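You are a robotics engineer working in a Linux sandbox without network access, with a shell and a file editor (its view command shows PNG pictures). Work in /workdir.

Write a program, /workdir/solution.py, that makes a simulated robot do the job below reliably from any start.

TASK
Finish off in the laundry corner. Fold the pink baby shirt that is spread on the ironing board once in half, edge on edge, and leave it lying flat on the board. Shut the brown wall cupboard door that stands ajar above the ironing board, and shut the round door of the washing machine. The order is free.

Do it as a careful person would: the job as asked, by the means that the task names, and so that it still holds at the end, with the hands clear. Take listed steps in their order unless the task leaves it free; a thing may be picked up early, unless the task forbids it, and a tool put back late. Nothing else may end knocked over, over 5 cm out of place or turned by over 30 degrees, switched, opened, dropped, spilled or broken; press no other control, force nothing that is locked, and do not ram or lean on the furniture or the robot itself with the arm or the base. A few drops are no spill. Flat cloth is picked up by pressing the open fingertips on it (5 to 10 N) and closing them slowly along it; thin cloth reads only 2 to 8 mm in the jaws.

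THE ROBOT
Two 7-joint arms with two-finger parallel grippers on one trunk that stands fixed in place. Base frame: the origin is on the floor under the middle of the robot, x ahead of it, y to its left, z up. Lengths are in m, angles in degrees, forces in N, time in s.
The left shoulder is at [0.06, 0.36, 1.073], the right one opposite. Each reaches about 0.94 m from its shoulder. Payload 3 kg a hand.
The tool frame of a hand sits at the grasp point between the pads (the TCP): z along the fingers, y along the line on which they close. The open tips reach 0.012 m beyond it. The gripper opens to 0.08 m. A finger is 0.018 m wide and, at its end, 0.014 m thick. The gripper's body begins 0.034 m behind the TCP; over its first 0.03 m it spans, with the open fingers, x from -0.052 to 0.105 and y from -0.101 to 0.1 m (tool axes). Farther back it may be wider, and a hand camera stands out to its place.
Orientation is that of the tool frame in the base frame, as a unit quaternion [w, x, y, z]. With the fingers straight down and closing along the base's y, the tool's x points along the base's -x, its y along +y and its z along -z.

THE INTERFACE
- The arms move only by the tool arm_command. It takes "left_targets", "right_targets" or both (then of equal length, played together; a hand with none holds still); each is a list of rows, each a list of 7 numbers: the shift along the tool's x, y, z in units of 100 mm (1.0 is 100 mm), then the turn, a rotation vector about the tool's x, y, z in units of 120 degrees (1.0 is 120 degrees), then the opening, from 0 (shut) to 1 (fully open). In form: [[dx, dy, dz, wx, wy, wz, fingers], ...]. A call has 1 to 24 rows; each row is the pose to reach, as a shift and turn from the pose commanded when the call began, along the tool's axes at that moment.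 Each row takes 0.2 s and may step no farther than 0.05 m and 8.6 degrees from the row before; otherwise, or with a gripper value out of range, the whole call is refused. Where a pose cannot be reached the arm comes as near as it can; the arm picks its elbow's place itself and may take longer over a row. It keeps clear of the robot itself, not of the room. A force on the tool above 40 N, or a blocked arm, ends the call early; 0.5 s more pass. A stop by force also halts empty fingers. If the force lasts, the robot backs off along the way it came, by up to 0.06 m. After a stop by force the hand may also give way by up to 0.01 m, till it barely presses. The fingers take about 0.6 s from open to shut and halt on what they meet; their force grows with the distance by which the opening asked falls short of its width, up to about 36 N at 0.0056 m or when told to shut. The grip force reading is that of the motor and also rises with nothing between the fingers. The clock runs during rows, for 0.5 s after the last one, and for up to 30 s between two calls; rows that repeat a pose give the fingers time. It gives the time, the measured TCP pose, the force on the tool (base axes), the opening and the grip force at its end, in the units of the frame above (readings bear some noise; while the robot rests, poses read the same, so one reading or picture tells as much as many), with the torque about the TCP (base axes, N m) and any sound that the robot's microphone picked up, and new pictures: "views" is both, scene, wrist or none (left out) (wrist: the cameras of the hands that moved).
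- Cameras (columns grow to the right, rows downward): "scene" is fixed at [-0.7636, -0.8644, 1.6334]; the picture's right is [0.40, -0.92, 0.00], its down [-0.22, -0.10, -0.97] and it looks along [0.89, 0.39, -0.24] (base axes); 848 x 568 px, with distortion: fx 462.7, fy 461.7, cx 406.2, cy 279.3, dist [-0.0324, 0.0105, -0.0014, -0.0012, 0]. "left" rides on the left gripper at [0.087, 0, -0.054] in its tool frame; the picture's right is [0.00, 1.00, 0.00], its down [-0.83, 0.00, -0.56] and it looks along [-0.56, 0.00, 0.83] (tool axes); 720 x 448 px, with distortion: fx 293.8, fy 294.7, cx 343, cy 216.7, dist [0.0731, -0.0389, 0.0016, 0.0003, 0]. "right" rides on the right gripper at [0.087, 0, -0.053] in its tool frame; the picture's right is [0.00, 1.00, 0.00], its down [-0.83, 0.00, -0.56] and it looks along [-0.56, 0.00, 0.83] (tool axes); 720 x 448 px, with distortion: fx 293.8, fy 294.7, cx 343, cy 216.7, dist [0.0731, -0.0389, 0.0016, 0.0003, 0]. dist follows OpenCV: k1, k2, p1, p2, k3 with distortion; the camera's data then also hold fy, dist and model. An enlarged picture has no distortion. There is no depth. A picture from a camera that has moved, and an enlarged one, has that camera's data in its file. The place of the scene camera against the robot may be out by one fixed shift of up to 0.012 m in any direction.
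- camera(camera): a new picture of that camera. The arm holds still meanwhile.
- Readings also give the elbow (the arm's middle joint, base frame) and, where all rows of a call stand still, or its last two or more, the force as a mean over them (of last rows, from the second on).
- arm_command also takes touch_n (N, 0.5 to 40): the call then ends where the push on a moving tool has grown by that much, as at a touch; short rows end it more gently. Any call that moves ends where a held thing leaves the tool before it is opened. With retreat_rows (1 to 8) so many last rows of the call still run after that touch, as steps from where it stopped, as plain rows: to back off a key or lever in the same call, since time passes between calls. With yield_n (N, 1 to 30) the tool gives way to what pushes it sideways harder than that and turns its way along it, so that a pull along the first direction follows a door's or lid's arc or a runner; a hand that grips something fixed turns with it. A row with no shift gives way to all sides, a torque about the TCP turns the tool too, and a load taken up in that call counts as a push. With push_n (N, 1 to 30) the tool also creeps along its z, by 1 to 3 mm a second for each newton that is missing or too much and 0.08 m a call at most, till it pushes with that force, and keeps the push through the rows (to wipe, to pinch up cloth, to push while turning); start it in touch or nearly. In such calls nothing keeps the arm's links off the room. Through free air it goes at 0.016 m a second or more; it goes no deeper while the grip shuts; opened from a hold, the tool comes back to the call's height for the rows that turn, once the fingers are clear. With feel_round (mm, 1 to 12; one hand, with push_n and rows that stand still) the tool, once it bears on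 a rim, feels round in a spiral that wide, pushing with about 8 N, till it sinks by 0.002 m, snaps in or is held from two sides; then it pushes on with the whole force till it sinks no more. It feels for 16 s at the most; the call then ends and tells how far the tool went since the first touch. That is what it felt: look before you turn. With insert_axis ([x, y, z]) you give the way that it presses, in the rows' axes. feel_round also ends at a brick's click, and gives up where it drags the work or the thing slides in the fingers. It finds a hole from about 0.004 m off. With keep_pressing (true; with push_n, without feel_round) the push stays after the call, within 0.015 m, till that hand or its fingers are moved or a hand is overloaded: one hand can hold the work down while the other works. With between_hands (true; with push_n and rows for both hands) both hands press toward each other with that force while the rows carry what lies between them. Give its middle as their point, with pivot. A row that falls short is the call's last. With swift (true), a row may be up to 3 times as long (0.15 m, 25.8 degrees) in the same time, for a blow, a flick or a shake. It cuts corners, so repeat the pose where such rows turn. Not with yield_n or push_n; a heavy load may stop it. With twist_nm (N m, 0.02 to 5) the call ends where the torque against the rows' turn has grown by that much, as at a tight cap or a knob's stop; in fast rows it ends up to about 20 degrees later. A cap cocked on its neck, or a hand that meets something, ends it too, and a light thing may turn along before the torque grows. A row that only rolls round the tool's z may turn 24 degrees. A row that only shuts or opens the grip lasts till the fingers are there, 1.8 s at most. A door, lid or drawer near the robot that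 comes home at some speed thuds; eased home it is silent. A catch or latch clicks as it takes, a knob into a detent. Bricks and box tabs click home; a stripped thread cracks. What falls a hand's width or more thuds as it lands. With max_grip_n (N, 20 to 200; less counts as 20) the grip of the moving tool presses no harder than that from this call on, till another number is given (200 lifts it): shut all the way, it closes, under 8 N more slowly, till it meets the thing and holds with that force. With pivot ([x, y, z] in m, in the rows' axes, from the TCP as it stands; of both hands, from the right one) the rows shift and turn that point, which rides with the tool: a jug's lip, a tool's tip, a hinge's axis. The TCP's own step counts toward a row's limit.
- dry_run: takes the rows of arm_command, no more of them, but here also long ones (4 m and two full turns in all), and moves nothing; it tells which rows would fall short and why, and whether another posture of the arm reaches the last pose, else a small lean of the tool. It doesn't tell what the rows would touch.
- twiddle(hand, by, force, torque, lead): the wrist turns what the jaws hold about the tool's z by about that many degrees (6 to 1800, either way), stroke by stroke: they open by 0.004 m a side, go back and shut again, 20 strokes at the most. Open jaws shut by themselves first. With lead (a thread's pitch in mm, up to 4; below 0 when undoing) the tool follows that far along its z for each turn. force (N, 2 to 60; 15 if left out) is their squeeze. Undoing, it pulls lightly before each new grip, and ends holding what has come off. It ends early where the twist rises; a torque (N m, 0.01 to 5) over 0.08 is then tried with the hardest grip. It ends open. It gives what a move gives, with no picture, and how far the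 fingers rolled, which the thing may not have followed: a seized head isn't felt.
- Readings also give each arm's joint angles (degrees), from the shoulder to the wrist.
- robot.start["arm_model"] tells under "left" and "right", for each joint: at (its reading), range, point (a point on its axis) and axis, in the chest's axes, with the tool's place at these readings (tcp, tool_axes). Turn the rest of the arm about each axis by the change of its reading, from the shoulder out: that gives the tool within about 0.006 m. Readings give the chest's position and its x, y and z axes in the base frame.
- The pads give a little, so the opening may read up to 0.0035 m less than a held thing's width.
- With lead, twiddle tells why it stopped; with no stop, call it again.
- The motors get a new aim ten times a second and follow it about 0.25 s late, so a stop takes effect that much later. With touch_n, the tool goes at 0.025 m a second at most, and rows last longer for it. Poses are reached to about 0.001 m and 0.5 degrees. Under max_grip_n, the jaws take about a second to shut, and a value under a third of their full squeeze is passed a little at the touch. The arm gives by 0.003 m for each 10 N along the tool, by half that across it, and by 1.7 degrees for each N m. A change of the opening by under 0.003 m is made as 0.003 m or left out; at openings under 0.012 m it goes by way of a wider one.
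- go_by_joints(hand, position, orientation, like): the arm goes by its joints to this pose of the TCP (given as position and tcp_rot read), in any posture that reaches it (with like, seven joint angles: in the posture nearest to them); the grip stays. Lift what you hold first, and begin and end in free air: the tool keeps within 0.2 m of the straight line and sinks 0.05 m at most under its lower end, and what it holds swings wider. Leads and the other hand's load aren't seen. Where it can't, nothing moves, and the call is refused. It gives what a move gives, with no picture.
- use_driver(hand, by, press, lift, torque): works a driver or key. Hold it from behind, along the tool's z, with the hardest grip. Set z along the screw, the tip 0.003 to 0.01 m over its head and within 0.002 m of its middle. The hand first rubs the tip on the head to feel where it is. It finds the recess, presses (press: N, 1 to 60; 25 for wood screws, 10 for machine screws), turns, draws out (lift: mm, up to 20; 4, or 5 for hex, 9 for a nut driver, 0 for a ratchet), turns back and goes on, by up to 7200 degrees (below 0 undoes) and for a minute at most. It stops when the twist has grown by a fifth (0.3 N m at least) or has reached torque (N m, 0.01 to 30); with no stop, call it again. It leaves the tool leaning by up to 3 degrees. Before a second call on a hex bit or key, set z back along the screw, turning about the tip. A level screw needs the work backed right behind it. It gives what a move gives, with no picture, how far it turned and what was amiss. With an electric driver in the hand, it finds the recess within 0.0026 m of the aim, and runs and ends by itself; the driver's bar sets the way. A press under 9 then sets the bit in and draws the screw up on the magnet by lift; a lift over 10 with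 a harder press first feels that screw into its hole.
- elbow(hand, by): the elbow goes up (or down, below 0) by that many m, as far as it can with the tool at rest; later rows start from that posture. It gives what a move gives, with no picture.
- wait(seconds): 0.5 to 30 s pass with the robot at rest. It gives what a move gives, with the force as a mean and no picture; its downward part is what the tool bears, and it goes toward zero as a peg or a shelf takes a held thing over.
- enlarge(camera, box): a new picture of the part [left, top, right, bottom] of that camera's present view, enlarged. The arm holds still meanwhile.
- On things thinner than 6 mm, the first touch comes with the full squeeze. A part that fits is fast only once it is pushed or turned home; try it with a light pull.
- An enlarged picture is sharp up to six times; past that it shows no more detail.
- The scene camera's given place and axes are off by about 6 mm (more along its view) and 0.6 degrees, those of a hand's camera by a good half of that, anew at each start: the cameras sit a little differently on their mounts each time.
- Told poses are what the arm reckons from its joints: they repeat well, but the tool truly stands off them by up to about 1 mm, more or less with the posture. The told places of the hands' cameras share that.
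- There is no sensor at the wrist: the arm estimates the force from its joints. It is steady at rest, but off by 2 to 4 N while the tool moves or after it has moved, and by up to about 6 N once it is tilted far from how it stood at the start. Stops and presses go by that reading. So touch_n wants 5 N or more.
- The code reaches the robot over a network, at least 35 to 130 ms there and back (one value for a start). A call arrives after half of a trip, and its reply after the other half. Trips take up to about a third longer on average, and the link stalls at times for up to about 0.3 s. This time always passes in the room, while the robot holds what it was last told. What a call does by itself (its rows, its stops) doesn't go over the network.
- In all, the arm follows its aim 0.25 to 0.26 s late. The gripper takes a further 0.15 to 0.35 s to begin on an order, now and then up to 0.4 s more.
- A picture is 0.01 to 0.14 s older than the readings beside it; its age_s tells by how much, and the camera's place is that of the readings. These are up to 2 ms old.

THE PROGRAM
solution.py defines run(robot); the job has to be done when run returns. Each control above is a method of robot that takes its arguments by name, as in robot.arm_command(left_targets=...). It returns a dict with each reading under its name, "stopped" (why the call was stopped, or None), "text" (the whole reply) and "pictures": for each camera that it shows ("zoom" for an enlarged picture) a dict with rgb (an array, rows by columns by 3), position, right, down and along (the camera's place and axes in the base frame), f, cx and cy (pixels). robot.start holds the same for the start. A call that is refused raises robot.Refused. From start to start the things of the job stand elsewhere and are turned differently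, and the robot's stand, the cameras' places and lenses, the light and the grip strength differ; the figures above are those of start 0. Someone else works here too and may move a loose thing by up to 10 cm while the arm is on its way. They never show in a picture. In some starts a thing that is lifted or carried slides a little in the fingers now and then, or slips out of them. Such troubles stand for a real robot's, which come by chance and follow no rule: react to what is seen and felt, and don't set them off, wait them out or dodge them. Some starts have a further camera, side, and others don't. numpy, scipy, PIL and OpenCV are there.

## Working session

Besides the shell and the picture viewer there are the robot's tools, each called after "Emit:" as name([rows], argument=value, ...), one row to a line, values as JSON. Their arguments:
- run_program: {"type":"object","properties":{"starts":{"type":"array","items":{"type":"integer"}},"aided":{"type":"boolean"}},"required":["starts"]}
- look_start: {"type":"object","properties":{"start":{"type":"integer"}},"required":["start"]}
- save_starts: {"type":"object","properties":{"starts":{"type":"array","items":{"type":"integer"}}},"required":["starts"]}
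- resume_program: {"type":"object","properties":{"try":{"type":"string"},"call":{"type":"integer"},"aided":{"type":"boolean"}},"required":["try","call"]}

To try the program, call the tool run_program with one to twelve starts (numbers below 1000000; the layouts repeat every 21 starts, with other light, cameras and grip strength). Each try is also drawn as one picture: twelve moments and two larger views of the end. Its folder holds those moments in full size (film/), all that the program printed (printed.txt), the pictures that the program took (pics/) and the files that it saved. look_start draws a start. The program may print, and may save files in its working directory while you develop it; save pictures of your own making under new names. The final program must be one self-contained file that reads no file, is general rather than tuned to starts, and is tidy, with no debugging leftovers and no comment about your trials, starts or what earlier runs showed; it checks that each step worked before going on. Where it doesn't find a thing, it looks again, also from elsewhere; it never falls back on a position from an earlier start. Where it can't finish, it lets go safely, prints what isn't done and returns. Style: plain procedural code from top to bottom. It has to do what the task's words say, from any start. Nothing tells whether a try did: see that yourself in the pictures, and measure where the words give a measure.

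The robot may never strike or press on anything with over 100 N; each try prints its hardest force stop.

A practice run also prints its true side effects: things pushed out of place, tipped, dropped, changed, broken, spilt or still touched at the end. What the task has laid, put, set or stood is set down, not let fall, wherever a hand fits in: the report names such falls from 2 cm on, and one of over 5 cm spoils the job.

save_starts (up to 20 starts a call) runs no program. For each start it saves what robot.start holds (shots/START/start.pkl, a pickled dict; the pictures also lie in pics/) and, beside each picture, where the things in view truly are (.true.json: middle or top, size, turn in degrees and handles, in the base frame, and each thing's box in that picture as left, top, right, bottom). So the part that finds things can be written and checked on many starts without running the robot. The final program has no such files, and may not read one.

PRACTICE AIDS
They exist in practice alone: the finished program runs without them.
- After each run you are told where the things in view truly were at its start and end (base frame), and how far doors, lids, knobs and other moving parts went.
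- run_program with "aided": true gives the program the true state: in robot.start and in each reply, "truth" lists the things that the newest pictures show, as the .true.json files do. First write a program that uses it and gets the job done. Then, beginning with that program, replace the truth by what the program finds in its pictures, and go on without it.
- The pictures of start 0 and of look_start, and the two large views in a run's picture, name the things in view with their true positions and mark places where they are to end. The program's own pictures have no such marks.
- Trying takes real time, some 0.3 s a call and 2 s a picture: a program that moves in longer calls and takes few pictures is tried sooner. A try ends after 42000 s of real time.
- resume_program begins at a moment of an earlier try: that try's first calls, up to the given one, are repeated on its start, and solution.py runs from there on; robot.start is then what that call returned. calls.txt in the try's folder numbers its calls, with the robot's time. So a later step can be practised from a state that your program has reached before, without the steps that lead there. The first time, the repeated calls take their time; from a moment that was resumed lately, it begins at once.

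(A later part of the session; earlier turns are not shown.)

View /workdir/view/a.png

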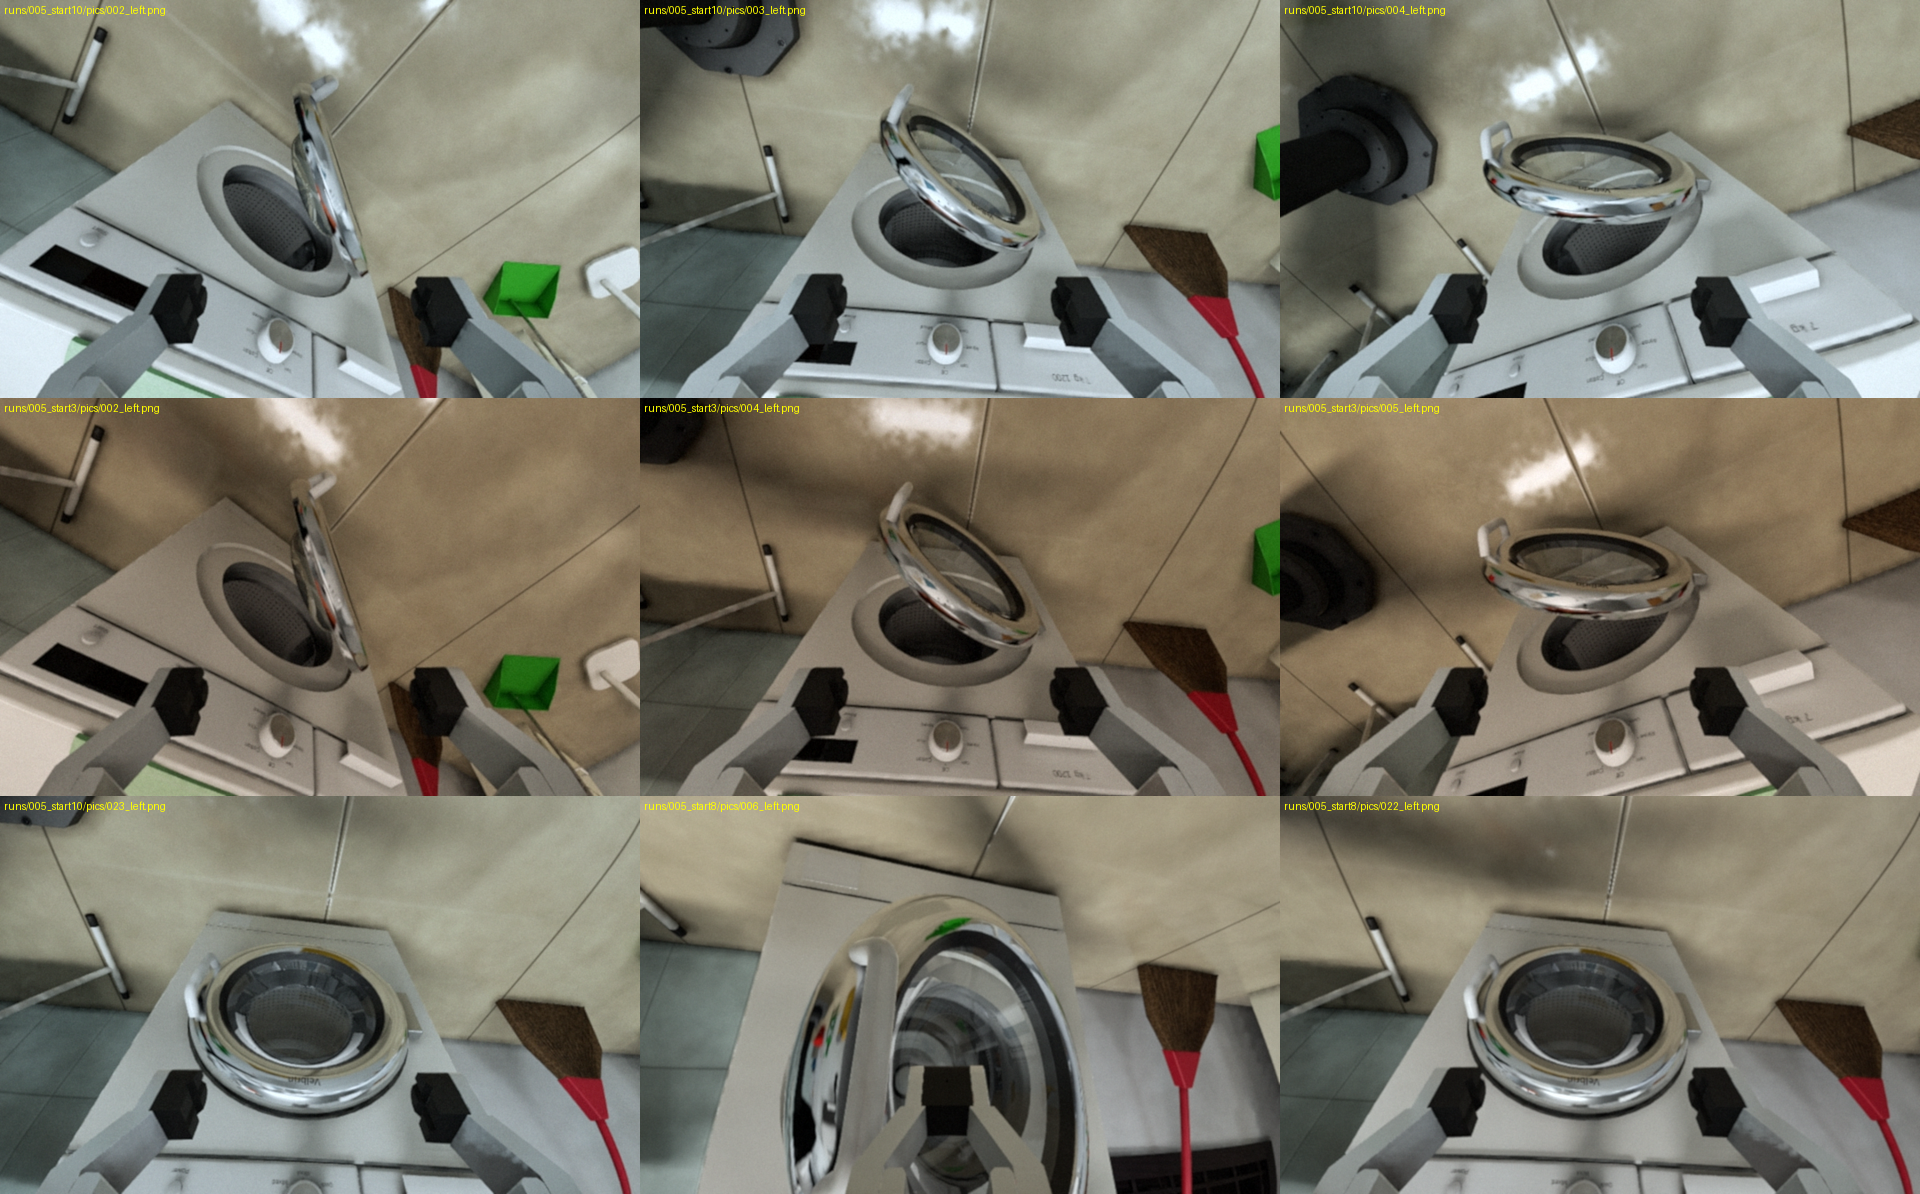

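```bash
cd /workdir; ls; ls dev runs
```

```text
dev
mont.py
pics
runs
shots
solution.py
start0
tab.py
view
dev:
e1.py
e2.py
e3.py
fake.py
kin.py
lib.py
plan.py
plan1.py
reach.py
t1.py
t2.py
vis.py

runs:
003_start3
004_start11
004_start3
004_start6
005_start0
005_start1
005_start10
005_start12
005_start13
005_start2
005_start3
005_start4
005_start5
005_start7
005_start8
005_start9
```

```bash
cd /workdir; cat dev/lib.py dev/plan.py
```

```text
import numpy as np
import cv2
from scipy.spatial.transform import Rotation as Rot

UP = np.array([0., 0., 1.])
S = {}

def unit(v):
    v = np.asarray(v, float); return v / np.linalg.norm(v)
def rot(axis, deg):
    return Rot.from_rotvec(unit(axis) * np.radians(deg)).as_matrix()
def frame(z, xhint):
    z = unit(z); x = np.asarray(xhint, float); x = unit(x - z * (x @ z))
    return np.column_stack([x, np.cross(z, x), z])
def quat(R):
    x, y, z, w = Rot.from_matrix(R).as_quat(); return [float(w), float(x), float(y), float(z)]
def note(r):
    S.update({k: v for k, v in r.items() if k != 'pictures'}); return r
def pose(h):
    w, x, y, z = S[h + '_tcp_rot']
    return np.array(S[h + '_position'], float), Rot.from_quat([x, y, z, w]).as_matrix()
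def status(h, tag=''):
    p, R = pose(h)
    print(f"[{S['time']:.1f}] {tag} {h} p={np.round(p,4)} z={np.round(R[:,2],2)} x={np.round(R[:,0],2)} F={S[h+'_ft_force']} w={S[h+'_gripper_width']} g={S[h+'_grasp_force']} q={S[h+'_joint angles']} el={S[h+'_elbow']} stop={S.get('stopped')}")
def steps(p0, R0, way, step=0.04, turn=7.5):
    out = []
    for p, R in way:
        rv = Rot.from_matrix(R0.T @ R).as_rotvec()
        n = int(max(1, np.ceil(np.linalg.norm(p - p0) / step), np.ceil(np.degrees(np.linalg.norm(rv)) / turn)))
        for k in range(1, n + 1):
            out.append((p0 + (p - p0) * k / n, R0 @ Rot.from_rotvec(rv * k / n).as_matrix()))
        p0, R0 = p, R
    return out
def rows_of(p0, R0, poses, grips):
    return [[*map(float, R0.T @ (p - p0) / 0.1), *map(float, Rot.from_matrix(R0.T @ R).as_rotvec() / np.radians(120)), float(g)] for (p, R), g in zip(poses, grips)]
GRIP = {'left': 1.0, 'right': 1.0}
def move(robot, h, way, grip=None, step=0.04, turn=7.5, **kw):
    if grip is not None: GRIP[h] = grip
    way = [(np.asarray(p, float), R) for p, R in way]
    ps = steps(*pose(h), way, step, turn)
    while ps:
        part, ps = ps[:24], ps[24:]
        k = dict(kw)
        if ps: k.pop('views', None)
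        r = note(robot.arm_command(**{h + '_targets': rows_of(*pose(h), part, [GRIP[h]] * len(part))}, **k))
        if r['stopped']: break
    return r
def hold(robot, h, grips, **kw):
    GRIP[h] = grips[-1]
    return note(robot.arm_command(**{h + '_targets': [[0, 0, 0, 0, 0, 0, float(g)] for g in grips]}, **kw))

def fk(m, q):
    R = np.eye(3); t = np.zeros(3); pts = []; axs = []
    for a, p, at, qi in zip(m['axis'], m['point'], m['at'], q):
        pts.append(R @ p + t); axs.append(R @ a)
        Ri = Rot.from_rotvec(a * np.radians(qi - at)).as_matrix()
        t = R @ (p - Ri @ p) + t; R = R @ Ri
    return R @ m['tcp'] + t, R @ m['axes'], np.array(pts), np.array(axs)
def arm_model(start, h):
    m = start['arm_model'][h]; c = np.array(start['chest position'])
    return dict(axis=np.array([unit(a) for a in m['axis']]), point=np.array(m['point']) + c, at=np.array(m['at']),
                tcp=np.array(m['tcp']) + c, axes=Rot.from_matrix(np.array(m['tool_axes']).T).as_matrix(), range=np.array(m['range']))
def ik(m, p, R, q, n=60):
    q = np.array(q, float); lo, hi = m['range'].T
    for _ in range(n):
        pp, RR, pts, axs = fk(m, q)
        e = np.r_[p - pp, 0.3 * Rot.from_matrix(R @ RR.T).as_rotvec()]
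        if np.linalg.norm(e) < 3e-4: break
        J = np.vstack([np.cross(axs, pp - pts).T, 0.3 * axs.T])
        dq = np.degrees(J.T @ np.linalg.solve(J @ J.T + 4e-4 * np.eye(6), e))
        q = np.clip(q + dq * min(1, 15 / (np.abs(dq).max() + 1e-9)), lo + 2, hi - 2)
    return q, np.linalg.norm(e)

def truth(r, name):
    for t in r.get('truth', []):
        if t['name'] == name: return t
def room_frame(start):
    # development only: B-frame -> base
    if start['left_position'][0] > 0.5:
        Q = rot(UP, -45); return (lambda p: Q @ (np.asarray(p, float) - [0, .3, 0])), Q
    return (lambda p: np.asarray(p, float)), np.eye(3)

def move2(robot, ways, step=0.02, turn=6, **kw):
    hs = list(ways); cur = {h: pose(h) for h in hs}; out = {h: [] for h in hs}
    for k in range(len(ways[hs[0]])):
        n = max(len(steps(*cur[h], [ways[h][k]], step, turn)) for h in hs)
        for h in hs:
            (p0, R0), (p, R) = cur[h], ways[h][k]
            rv = Rot.from_matrix(R0.T @ R).as_rotvec()
            out[h] += [(p0 + (p - p0) * i / n, R0 @ Rot.from_rotvec(rv * i / n).as_matrix()) for i in range(1, n + 1)]
            cur[h] = (p, R)
    N = len(out[hs[0]])
    for i in range(0, N, 24):
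        k = dict(kw)
        if i + 24 < N: k.pop('views', None)
        r = note(robot.arm_command(**{h + '_targets': rows_of(*pose(h), out[h][i:i + 24], [GRIP[h]] * 24) for h in hs}, **k))
        if r['stopped']: break
    return r

def shirt_truth(r):
    t = truth(r, 'pink baby shirt')
    if t: print('   shirt', {k: v for k, v in t.items() if k not in ('name', 'box', 'corners')})

def layout(start):
    f = start['pictures']['scene']['position']
    tab = {0:(-0.7636,-0.8644),1:(-0.5509,-1.2044),2:(0.2824,-1.2164),3:(-0.638,1.0629),4:(-0.4728,-0.5232),5:(-0.2872,-0.9782),6:(0.3805,-0.6392),7:(-0.4774,-1.1962),8:(0.5384,-0.6392),9:(-0.0694,-0.0495),10:(-0.4303,-0.4956),11:(-0.5199,1.1322),12:(-0.5751,-0.5306),13:(-0.1166,-0.9453),14:(-0.6557,-0.4125),15:(-0.7481,-0.5029),16:(-0.2926,-1.1136),17:(-0.4165,-0.4558),18:(-0.3192,-1.0399),19:(-0.6363,-0.4248),20:(-0.7956,-0.5988)}
    return min(tab, key=lambda k: np.hypot(tab[k][0] - f[0], tab[k][1] - f[1]))

MODEL, ROOM, MOUNT = {}, {}, {}
OTHER = {'left': 'right', 'right': 'left'}
LOG = []
def print(*a):
    LOG.append(' '.join(str(x) for x in a))
    open('log.txt', 'w').write('\n'.join(LOG) + '\n')

def kinematics(hand, q):
    m = MODEL[hand]; q = np.atleast_2d(q)
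    R = np.tile(np.eye(3), (len(q), 1, 1)); t = np.zeros((len(q), 3)); pts, axs = [], []
    for j in range(7):
        a, p = m['axis'][j], m['point'][j]
        pts.append(R @ p + t); axs.append(R @ a)
        K = np.cross(np.eye(3), a); th = np.radians(q[:, j] - m['at'][j])[:, None, None]
        R = R @ (np.eye(3) + np.sin(th) * K + (1 - np.cos(th)) * (K @ K))
        t = pts[-1] - R @ p
    return R @ m['tcp'] + t, R @ m['axes'], np.stack(pts, 1), np.stack(axs, 1)

def track(hand, p, R, q, rounds=4):
    lo, hi = MODEL[hand]['range'].T
    for _ in range(rounds):
        pp, RR, pts, axs = kinematics(hand, q)
        e = np.hstack([p - pp, 0.3 * Rot.from_matrix(R @ RR.transpose(0, 2, 1)).as_rotvec()])
        J = np.concatenate([np.cross(axs, pp[:, None] - pts), 0.3 * axs], 2)
        dq = np.degrees(J @ np.linalg.solve(J.transpose(0, 2, 1) @ J + 4e-4 * np.eye(6), e[..., None]))[..., 0]
        q = np.clip(q + dq * np.minimum(1, 20 / (np.abs(dq).max(1, keepdims=True) + 1e-9)), lo, hi)
    return q, np.linalg.norm(e, axis=1)

HAND = np.array([(0, 0, -.25, .052), (0, 0, -.19, .052), (0, 0, -.13, .05), (0, -.068, -.068, .036), (0, 0, -.068, .036),
                 (0, .068, -.068, .036), (-.03, 0, -.056, .022), (.085, 0, -.058, .024)])
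RADII = np.r_[[.085] * 3, [.065] * 3, [.07] * 3, [.065] * 2, [.065] * 4, [.055] * 3, HAND[:, 3]]
def balls(hand, q):
    p, R, pts, axs = kinematics(hand, q)
    fore = axs[:, 4] * np.sign(np.sum(axs[:, 4] * (pts[:, 4] - pts[:, 3]), 1))[:, None]
    out = [pts[:, 1] - UP * d for d in (.3, .2, .1)] + [pts[:, 1] + s * axs[:, 1] for s in (-.07, 0, .07)]
    out += [pts[:, 1] + k * (pts[:, 2] - pts[:, 1]) for k in (.3, .6, .9)] + [pts[:, 3] + s * axs[:, 3] for s in (-.06, .06)]
    out += [pts[:, 4] - d * fore for d in (.3, .22, .14, .07)] + [pts[:, 4] + s * axs[:, 5] for s in (-.06, 0, .06)]
    return np.stack(out + [p + R @ b[:3] for b in HAND], 1)

def room_gap(B, boxes):
    gap = np.full(B.shape[:-1], 1.0)
    for centre, axes, half in boxes:
        d = np.abs((B - centre) @ axes) - half
        gap = np.minimum(gap, np.linalg.norm(np.maximum(d, 0), axis=-1) + np.minimum(d.max(-1), 0))
    return gap - RADII

def rehearse(hand, ways, q0=None, skip=(), alone=False, counts=None):
    m = MODEL[hand]; lo, hi = m['range'].T
    q = np.tile(S[hand + '_joint angles'] if q0 is None else q0, (len(ways), 1)).astype(float)
    p0, R0 = kinematics(hand, q)[:2]
    boxes = [b for n, b in ROOM.items() if n not in skip]
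    other = balls(OTHER[hand], S[OTHER[hand] + '_joint angles'])[0]
    margin = np.full(len(ways), 1.0); trail = []; ends = []
    for k in range(len(ways[0])):
        p1 = np.array([w[k][0] for w in ways], float); R1 = np.array([w[k][1] for w in ways])
        rv = Rot.from_matrix(R0.transpose(0, 2, 1) @ R1).as_rotvec()
        n = counts[k] if counts else int(max(1, np.linalg.norm(p1 - p0, axis=1).max() / .06, np.linalg.norm(rv, axis=1).max() / .25) + .9)
        for i in range(1, n + 1):
            q, err = track(hand, p0 + (p1 - p0) * i / n, R0 @ Rot.from_rotvec(rv * i / n).as_matrix(), q)
            B = balls(hand, q); trail.append(B)
            gap = room_gap(B, boxes)
            gap = np.minimum(gap[:, 6:-len(HAND)].min(1), gap[:, -len(HAND):].min(1) + .03)
            if not alone:
                gap = np.minimum(gap, (np.linalg.norm(B[:, 6:, None] - other, axis=-1) - RADII[6:, None] - RADII).min((1, 2)))
            own = (np.linalg.norm(B[:, 15:, None] - B[:, None, :8], axis=-1) - RADII[15:, None] - RADII[:8]).min((1, 2))
            slack = np.minimum(np.minimum(q - lo, hi - q).min(1), q[:, 3] - 32) * .004
            margin = np.minimum.reduce([margin, gap, own, slack, np.where(err < .002, 1, -err)])
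        p0, R0 = p1, R1; ends.append(q)
    return margin, np.stack(ends, 1), np.stack(trail, 1)

def aim(hand, eye, target, roll=0):
    along = unit(np.asarray(target) - eye); right = rot(along, roll) @ unit(np.cross(UP, along))
    offset, axes = MOUNT[hand]
    R = np.column_stack([right, np.cross(along, right), along]) @ axes.T
    return eye - R @ offset, R

def setup(start):
    note(start)
    for h in ('left', 'right'):
        MODEL[h] = arm_model(start, h); c = start['pictures'][h]; p, R = pose(h)
        MOUNT[h] = (R.T @ (c['position'] - p), Rot.from_matrix(R.T @ np.column_stack([c['right'], c['down'], c['along']])).as_matrix())
    ROOM['plate'] = (np.array([-.025, 0, .70]), np.eye(3), np.array([.175, .5, .04]))
    ROOM['mast'] = (np.array([-.15, 0, 1.17]), np.eye(3), np.array([.07, .06, .45]))
    W, Q = room_frame(start)
    def box(lo, hi): return (W((np.array(lo) + hi) / 2), Q, (np.array(hi) - lo) / 2)
    ROOM['board'] = box([.495, -.55, .84], [.86, .67, .88])
    ROOM['wall'] = box([.95, -2, 0], [1.5, 2, 2.5])
    ROOM['cupboard'] = box([.61, -.3, 1.51], [1, 1.32, 2.1])
    ROOM['door'] = (W([.56, .295, 1.774]), Q @ rot(UP, -25), np.array([.025, .2, .262]))
    ROOM['washer'] = box([.39, .745, 0], [.95, 1.34, .85])
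    ROOM['hatch'] = (W([.289, 1.065, .442]), Q @ rot(UP, -30), np.array([.035, .225, .225]))
```

```bash
cd /workdir; cat dev/e3.py; cat dev/e2.py; cat dev/vis.py; cat dev/fake.py dev/t1.py
```

```text
import itertools
def tool(Q, tx, ty=0, yaw=0):
    return Q @ rot([1, 0, 0], ty) @ rot([0, 1, 0], -tx) @ rot(UP, yaw) @ frame([0, 0, -1], [-1, 0, 0])

def pinch(robot, h, spot, R, inward, gap):
    tip = spot - inward * gap / 2
    low = R[:, 2] * 0.012 - R[:, 0] * 0.009 * np.sign(R[2, 0]) * (abs(R[2, 0]) > 0.05)
    p = tip - low
    move(robot, h, [(p + [0, 0, 0.06], R), (p + [0, 0, 0.012], R)], grip=gap / 0.08, step=0.048, turn=8.4)
    r = move(robot, h, [(p - [0, 0, 0.012], R)], touch_n=5); status(h, 'touch')
    p0, R0 = pose(h)
    ks = [0, 0] + list(np.linspace(0, 1, 9)[1:]) + [1]
    rows = rows_of(p0, R0, [(p0 + inward * gap / 2 * k, R0) for k in ks], [(1 - k) * gap / 0.08 for k in ks])
    GRIP[h] = 0
    r = note(robot.arm_command(**{h + '_targets': rows}, push_n=7, views='wrist')); status(h, 'pinch'); shirt_truth(r)

def let_go(robot, h, out, style):
    p, R = pose(h); GRIP[h] = 0.3
    if style == 0:
        way = [(p, R)] * 3 + [(p + out * .01, R), (p + out * .02, R), (p + out * .025 + UP * .02, R), (p + out * .025 + UP * .05, R)]
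    elif style == 1:
        way = [(p, R)] * 4 + [(p + UP * .01, R), (p + UP * .025, R), (p + UP * .05, R)]
    else:
        way = [(p, R)] * 3 + [(p + out * .008 + UP * .003, R), (p + out * .016 + UP * .009, R), (p + out * .022 + UP * .02, R), (p + out * .025 + UP * .05, R)]
    r = note(robot.arm_command(**{h + '_targets': rows_of(p, R, way, [.15] + [.3] * 9)}, views='wrist')); status(h, 'let go'); shirt_truth(r)

def fold_a(robot, s, Rend, hang, style, d, gap):
    W, Q = room_frame(robot.start); c, m = 'right', 'left'; Y = Q[:, 1]
    Rc = tool(Q, 0); Rm = tool(Q, 25)
    move2(robot, {c: [(W([.725, .48, 1.0]), Rc)], m: [(W([.33, .5, 1.05]), Rm)]}, step=.048, turn=8.4)
    pinch(robot, c, W([.725, .483 - d, .881]), Rc, -Y, gap)
    pinch(robot, m, W([.537, .33 - d, .881]), Rm, -Y, gap)
    pc, pm = pose(c)[0], pose(m)[0]; rc, rm = .283 - d, .13 - d
    def at(p, r, t, sh):
        return p + Y * (sh - r - t) + UP * (.004 + r - abs(t))
    def both(t, sh, Rc, Rm, tag, extra=0):
        r = move2(robot, {c: [(at(pc, rc, t, sh), Rc)], m: [(at(pm, rm, max(t, -rm), sh) + extra, Rm)]}, step=.02, turn=8, views='wrist'); status(c, tag); status(m, tag); shirt_truth(r)
    if hang:
        both(-rm, 0, tool(Q, 0, 15), Rm, 'up')
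        both(0, 0, tool(Q, -10, 20), tool(Q, 20, -10), 'top')
        both(0, s + .03, tool(Q, -10, 20), tool(Q, 20, -10), 'dragged')
    else:
        move2(robot, {c: [(pc + UP * .006, Rc)], m: [(pm + UP * .006, Rm)]})
        both(-rc, s, Rc, Rm, 'shifted')
        both(-rm, s, tool(Q, 0, 15), Rm, 'up')
        both(0, s, tool(Q, -10, 20), tool(Q, 20, -10), 'top')
    both(rm, s, tool(Q, 0, 28), tool(Q, *Rend), 'hem down', -Y * .008 + UP * .005)
    let_go(robot, m, -Y, style)
    move(robot, m, [(W([.4, .45, 1.03]), Rm)], step=.048, turn=8.4)
    move(robot, c, [(at(pc, rc, rc, s) - Y * .008 + UP * .005, tool(Q, 0, 28))], step=.02); status(c, 'cuff down')
    let_go(robot, c, -Y, style)
    r = move(robot, c, [(W([.7, .15 + s, 1.12]), tool(Q, -25))], grip=1, step=.048, turn=8.4, views='both'); status(c, 'look'); shirt_truth(r)

def look(robot, hands, eyes, target, want=3):
    seen = []
    for _ in range(want):
        best = None
        for h in hands:
            es = [e for e in eyes if all(np.linalg.norm(e - s) > .17 for s in seen)]
            if not es: continue
            ways = [[aim(h, e, target, roll)] for e in es for roll in (0, -30, 30)]
            mg = rehearse(h, ways)[0]
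            sc = np.minimum(mg, .06) - .03 * np.array([np.linalg.norm(w[0][0] - pose(h)[0]) for w in ways]) - np.tile([0, .004, .004], len(es))
            i = int(np.argmax(sc))
            if mg[i] > .02 and (best is None or sc[i] > best[0]): best = (sc[i], h, ways[i], es[i // 3], mg[i])
        if best is None: print('no view'); return
        _, h, way, e, mg = best; seen.append(e)
        r = move(robot, h, way, step=.048, turn=8.4, views='wrist', grip=1); status(h, f'view {np.round(e,2)} margin {mg:.3f} off {np.linalg.norm(pose(h)[0]-way[0][0]):.3f}')

def door_truth(r, name):
    t = truth(r, name); print('   door', t and t['now'], [l for l in r['text'].split('\n') if 'sound' in l or 'hear' in l or 'click' in l])

def push_door(robot, hands, name, hinge, Q, angle, spot, tools, skip, backs):
    W = room_frame(robot.start)[0]
    best = None
    for h in hands:
        ways = []
        p0, R0 = pose(h)
        for (R, follow), back in itertools.product(tools, backs):
            def at(a, off=0):
                T = Q @ rot(UP, -a); Ra = Q @ rot(UP, -a * follow) @ R
                return hinge + T @ (spot - [off, 0, 0]) - Ra[:, 2] * .012, Ra
            pa, Ra = at(angle, .05)
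            ways.append([(pa + Q @ back, Ra), (pa, Ra), at(angle), at(angle * .66), at(angle * .33), at(0), at(0, -.02)])
        m1, q1, _ = rehearse(h, [w[:2] for w in ways])
        m2 = rehearse(h, [w[:6] for w in ways], skip=skip)[0]
        mg = np.minimum(m1, m2); i = int(np.argmax(mg))
        print(h, 'margins', np.round(np.sort(mg)[::-1][:8], 3), i // len(backs), i % len(backs))
        if best is None or mg[i] > best[0]: best = (mg[i], h, ways[i])
    mg, h, way = best
    if mg < .005: print('no plan'); return
    r = move(robot, h, way[:2], grip=0, step=.048, turn=8.4, views='both'); status(h, 'before'); door_truth(r, name)
    r = move(robot, h, way[2:], step=.012, touch_n=8, views='wrist'); status(h, 'pushed'); door_truth(r, name)
    todo = way[2:]
    for k in range(10):
        p, R = pose(h); short = (way[5][0] - p) @ Q[:, 0]
        print('   short by', round(short, 4))
        if short > .02:
            r = move(robot, h, [w for w in way[2:] if (w[0] - p) @ Q[:, 0] > .01], step=.012, touch_n=10, views='wrist')
        else:
            r = move(robot, h, [(p + Q[:, 0] * .002, R)] + [(p + Q[:, 0] * .003, R)] * 3, views='wrist')
        status(h, 'more'); door_truth(r, name)
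        if np.linalg.norm(S[h + '_ft_force']) > 30 or (r['stopped'] and short <= .02): break
    print(r['text'])
    p, R = pose(h)
    r = move(robot, h, [(p - Q[:, 0] * .03, R), (p - Q[:, 0] * .1, R)], step=.03, views='both'); status(h, 'back'); door_truth(r, name)
    return h

def cupboard(robot):
    W, Q = room_frame(robot.start)
    eyes = [W([x, y, z]) for x in (0, .1, .2) for y in (-.05, .1, .25, .4, .55, .7) for z in (1.3, 1.42)]
    look(robot, ['left', 'right'], eyes, W([.62, .2, 1.6]))
    tools = [(rot(UP, yaw) @ frame(rot([0, 1, 0], -pitch) @ [1, 0, 0], -UP) @ rot(UP, roll), 1) for pitch in (0, 15) for yaw in (0, 10) for roll in (-45, -20, 0, 20, 45)]
    h = push_door(robot, ['left', 'right'], 'mending cupboard left door', W([.646, .471, 1.512]), Q, 25, np.array([0, -.29, .043]), tools, ('door',),
              [np.array(b) for b in ([-.05, 0.05, -.1], [0, .15, -.2], [-.1, .1, -.1])])
    del ROOM['door']
    look(robot, ['left', 'right'], eyes, W([.62, .2, 1.6]), 2)

def washer(robot, handle):
    W, Q = room_frame(robot.start)
    eyes = [W([x, y, z]) for x in (-.3, -.15, 0, .1) for y in (.7, .85, 1., 1.15) for z in (.85, 1.0)]
    look(robot, ['left'], eyes, W([.33, 1.04, .47]))
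    if handle:
        spot = np.array([-.074, -.4435, .02]); pitches = (45, 55, 62)
    else:
        spot = np.array([-.03, -.238 - .19 * np.cos(.9), .19 * np.sin(.9)]); pitches = (35, 45, 50)
    tools = [(rot(UP, yaw) @ rot([1, 0, 0], lean) @ frame(rot([0, 1, 0], pitch) @ [1, 0, 0], -UP), f) for pitch in pitches for yaw in (0, 15) for lean in (0, 20, 35) for f in (0, .5, 1)]
    push_door(robot, ['left'], 'washing machine door', W([.4, 1.276, .442]), Q, 30, spot, tools, ('hatch',), [np.array(b) for b in ([0, 0, .25], [-.05, 0, .15])])
    ROOM['hatch'] = (W([.4, 1.04, .442]), Q, np.array([.035, .225, .225]))
    look(robot, ['left'], eyes, W([.33, 1.04, .47]), 2)

def run(robot):
    setup(robot.start); L = layout(robot.start)
    move2(robot, {h: [(pose(h)[0] - UP * .17, pose(h)[1])] for h in ('left', 'right')}, step=.048)
    if L == 0: fold_a(robot, .10, (15, -25), False, 0, .02, .03)
    if L == 1: fold_a(robot, .14, (25, -10), False, 1, .022, .034)
    if L == 4: fold_a(robot, .18, (22, 0), False, 2, .024, .036)
    if L == 5: fold_a(robot, .14, (25, -10), True, 2, .02, .036)
    if L == 7: fold_a(robot, .12, (20, -15), False, 2, .025, .03)
    if L == 13: fold_a(robot, .14, (25, -10), False, 0, .018, .04)
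    if L in (9, 2): cupboard(robot)
    if L in (10, 3): washer(robot, False)
    if L in (12, 8): washer(robot, True)
def tool(tx, ty=0, yaw=0):
    # fingers lean toward +x by tx, toward +y by ty
    return rot([1, 0, 0], ty) @ rot([0, 1, 0], -tx) @ rot(UP, yaw) @ frame([0, 0, -1], [-1, 0, 0])

def pinch(robot, h, spot, R, inward, gap):
    # inner finger stays at spot, outer finger sweeps
    tip = np.array([*spot, 0.881]) - inward * gap / 2
    low = R[:, 2] * 0.012 - R[:, 0] * 0.009 * np.sign(R[2, 0]) * (abs(R[2, 0]) > 0.05)
    p = tip - low
    move(robot, h, [(p + [0, 0, 0.05], R)], grip=gap / 0.08)
    move(robot, h, [(p + [0, 0, 0.012], R)])
    r = move(robot, h, [(p - [0, 0, 0.012], R)], touch_n=5, views='wrist'); status(h, 'touch')
    p0, R0 = pose(h)
    n = 10
    ks = [0, 0, 0] + list(np.linspace(0, 1, n + 1)[1:]) + [1, 1]
    rows = rows_of(p0, R0, [(p0 + inward * gap / 2 * k, R0) for k in ks], [(1 - k) * gap / 0.08 for k in ks])
    GRIP[h] = 0
    r = note(robot.arm_command(**{h + '_targets': rows}, push_n=7, views='wrist')); status(h, 'pinch'); shirt_truth(r)

def run(robot):
    note(robot.start)
    L = layout(robot.start)
    d, gap = {3: (0.02, 0.03), 11: (0.03, 0.04), 6: (0.013, 0.022)}[L]
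    c, m = 'left', 'right'
    for h in (c, m):
        p, R = pose(h); move(robot, h, [(p + [0, 0, -0.15], R)])
    Y = np.array([0, 1., 0])
    Rc = tool(10); Rm = tool(28)
    pinch(robot, c, (0.725, -0.083 + d), Rc, Y, gap)
    z0 = pose(c)[0][2]
    rc = 0.283 - d; rm = 0.13 - d
    def at(x, s, r):
        # s: -r..r along the fold
        s = np.clip(s, -r, r)
        return np.array([x, 0.2 + s, z0 + 0.003 + r - abs(s)])
    xc = pose(c)[0][0]
    r = move(robot, c, [(at(xc, -rm, rc), Rc)], step=0.015, views='both'); status(c, 'up'); shirt_truth(r)
    pinch(robot, m, (0.535, 0.07 + d), Rm, Y, gap)
    xm = pose(m)[0][0]
    r = move2(robot, {c: [(at(xc, 0, rc), tool(10, -15))], m: [(at(xm, 0, rm), Rm)]}, step=0.015, views='both'); status(c, 'top'); status(m, 'top'); shirt_truth(r)
    r = move2(robot, {c: [(at(xc, rm, rc), tool(10, -25))], m: [(at(xm, rm, rm) + [0, 0.008, 0.005], tool(33))]}, step=0.015, views='both'); status(c, 'hem down'); status(m, 'hem down'); shirt_truth(r)
    hold(robot, m, [0.1, 0.2, 0.3, 0.3])
    p, R = pose(m)
    r = move(robot, m, [(p + [0, 0.02, 0.0], R), (p + [-0.03, 0.02, 0.04], R)], step=0.01, views='wrist'); status(m, 'let go'); shirt_truth(r)
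    move(robot, m, [(np.array([0.4, -0.1, 1.0]), tool(20))])
    r = move(robot, c, [(at(xc, rc, rc) + [0, 0.008, 0.005], tool(10, -25))], step=0.015, views='both'); status(c, 'cuff down'); shirt_truth(r)
    hold(robot, c, [0.1, 0.2, 0.3, 0.3])
    p, R = pose(c)
    move(robot, c, [(p + [0, 0.02, 0.0], R), (p + [0, 0.03, 0.05], R)], step=0.01)
    r = move(robot, c, [([0.68, 0.3, 1.12], tool(-25))], grip=1, views='both'); status(c, 'look'); shirt_truth(r)
import json,numpy as np,cv2
from PIL import Image
def load(f):
    c=json.load(open(f[:-4]+'.json')); c={k:(np.array(v) if isinstance(v,list) else v) for k,v in c.items()}
    c['rgb']=np.array(Image.open(f).convert('RGB')); return c
def project(c,P):
    d=np.asarray(P,float)-c['position']; z=d@c['along']; zz=np.where(z>1e-3,z,1e-3)
    x=d@c['right']/zz; y=d@c['down']/zz
    k1,k2,p1,p2,k3=c.get('dist',np.zeros(5)); r2=x*x+y*y; g=1+k1*r2+k2*r2*r2
    u=c['cx']+c['f']*(x*g+2*p1*x*y+p2*(r2+2*x*x)); v=c['cy']+c.get('fy',c['f'])*(y*g+p1*(r2+2*y*y)+2*p2*x*y)
    bad=(z<1e-3)|(r2>2.4)
    return np.stack([np.where(bad,-1e4,u),np.where(bad,-1e4,v)],-1)
def ortho(c,W,z,xr=(0.45,0.9),yr=(-0.15,0.6),res=0.001):
    X,Y=np.meshgrid(np.arange(xr[1],xr[0],-res),np.arange(yr[1],yr[0],-res),indexing='ij')
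    P=np.stack([X,Y,np.full_like(X,z)],-1)
    o=W([0,0,0]); A=np.array([W(e)-o for e in np.eye(3)])
    uv=project(c,P@A+o).astype(np.float32)
    return cv2.remap(c['rgb'],uv[...,0],uv[...,1],cv2.INTER_CUBIC)
def WB(p): return np.asarray(p,float)
def WA(p):
    s=np.sqrt(.5); return np.array([[s,s,0],[-s,s,0],[0,0,1]])@(np.asarray(p,float)-[0,.3,0])
def Wof(start): return WB if start%21 in(2,3,6,8,11) else WA
def ray(c,uv):
    K=np.array([[c['f'],0,c['cx']],[0,c.get('fy',c['f']),c['cy']],[0,0,1.]])
    n=cv2.undistortPoints(np.array(uv,float).reshape(-1,1,2),K,np.array(c.get('dist',np.zeros(5)),float))[:,0]
    return n[:,:1]*c['right']+n[:,1:]*c['down']+c['along']
def onz(c,uv,z):
    d=ray(c,uv); return c['position']+d*((z-c['position'][2])/d[:,2:])
def onx(c,uv,x):
    d=ray(c,uv); return c['position']+d*((x-c['position'][0])/d[:,:1])
# kinematic stand-in for the robot: checks row limits and reach, no contacts
import pickle,numpy as np,time
from scipy.spatial.transform import Rotation as Rot
class Fake:
    class Refused(Exception): pass
    def __init__(s,n,ns):
        s.start=pickle.load(open(f'/workdir/shots/{n}/start.pkl','rb')); s.ns=ns; s.r=dict(s.start); s.t=0; s.worst=1
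    def arm_command(s,**k):
        ns=s.ns; r=dict(s.r); r['stopped']=None; rows={h:k[h+'_targets'] for h in('left','right') if h+'_targets' in k}
        n=len(next(iter(rows.values()))); assert 1<=n<=24; s.t+=.2*n+.5
        q={h:np.array([r[h+'_joint angles']],float) for h in('left','right')}; base={}
        for h in rows:
            w,x,y,z=r[h+'_tcp_rot']; base[h]=(np.array(r[h+'_position']),Rot.from_quat([x,y,z,w]).as_matrix()); last=np.zeros(6)
            for row in rows[h]:
                row=np.array(row); assert np.linalg.norm(row[:3]-last[:3])<=.5001 and (Rot.from_rotvec(row[3:6]*2.094).inv()*Rot.from_rotvec(last[3:]*2.094)).magnitude()<=np.radians(8.6) and 0<=row[6]<=1; last=row[:6]
        for i in range(n):
            for h in rows:
                row=np.array(rows[h][i]); p0,R0=base[h]; p=p0+R0@row[:3]*.1; R=R0@Rot.from_rotvec(row[3:6]*np.radians(120)).as_matrix()
                if 'touch_n' in k and .85<p[2]<.894: p[2]=.894
                q[h],e=ns['track'](h,p[None],R[None],q[h],8)
                if e[0]>.002: print('SHORT',h,round(s.t,1),i,e)
                x,y,z,w=Rot.from_matrix(R).as_quat(); r[h+'_position']=p.tolist(); r[h+'_tcp_rot']=[w,x,y,z]; r[h+'_joint angles']=np.round(q[h][0],1).tolist(); r[h+'_gripper_width']=max(.003,row[6]*.08)
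            A,B=ns['balls']('left',q['left'])[0],ns['balls']('right',q['right'])[0]; Rr=ns['RADII']
            D=np.linalg.norm(A[:,None]-B,axis=-1)-Rr[:,None]-Rr
            if D.min()<s.worst: s.worst=D.min(); s.where=(round(s.t,1),i,n,np.unravel_index(D.argmin(),D.shape),ns['LOG'][-1][:30] if ns.get('LOG') else '')
        r['time']=s.t; s.r=r; return r
import sys,time; sys.path.insert(0,'/workdir/dev')
from fake import *
for n in map(int,sys.argv[1:]):
    ns={}; exec(open('/workdir/solution.py').read(),ns); f=Fake(n,ns); t=time.time(); ns['run'](f)
    print('==',n,'sim',round(f.t,1),'cpu',round(time.time()-t,1),'arm gap',round(f.worst,3),f.where)
    for l in ns['LOG']:
        if 'margin' in l or 'no ' in l: print('   ',l[:90], l[l.find(' q='):l.find(' el=')] if ' q=' in l else '')
```

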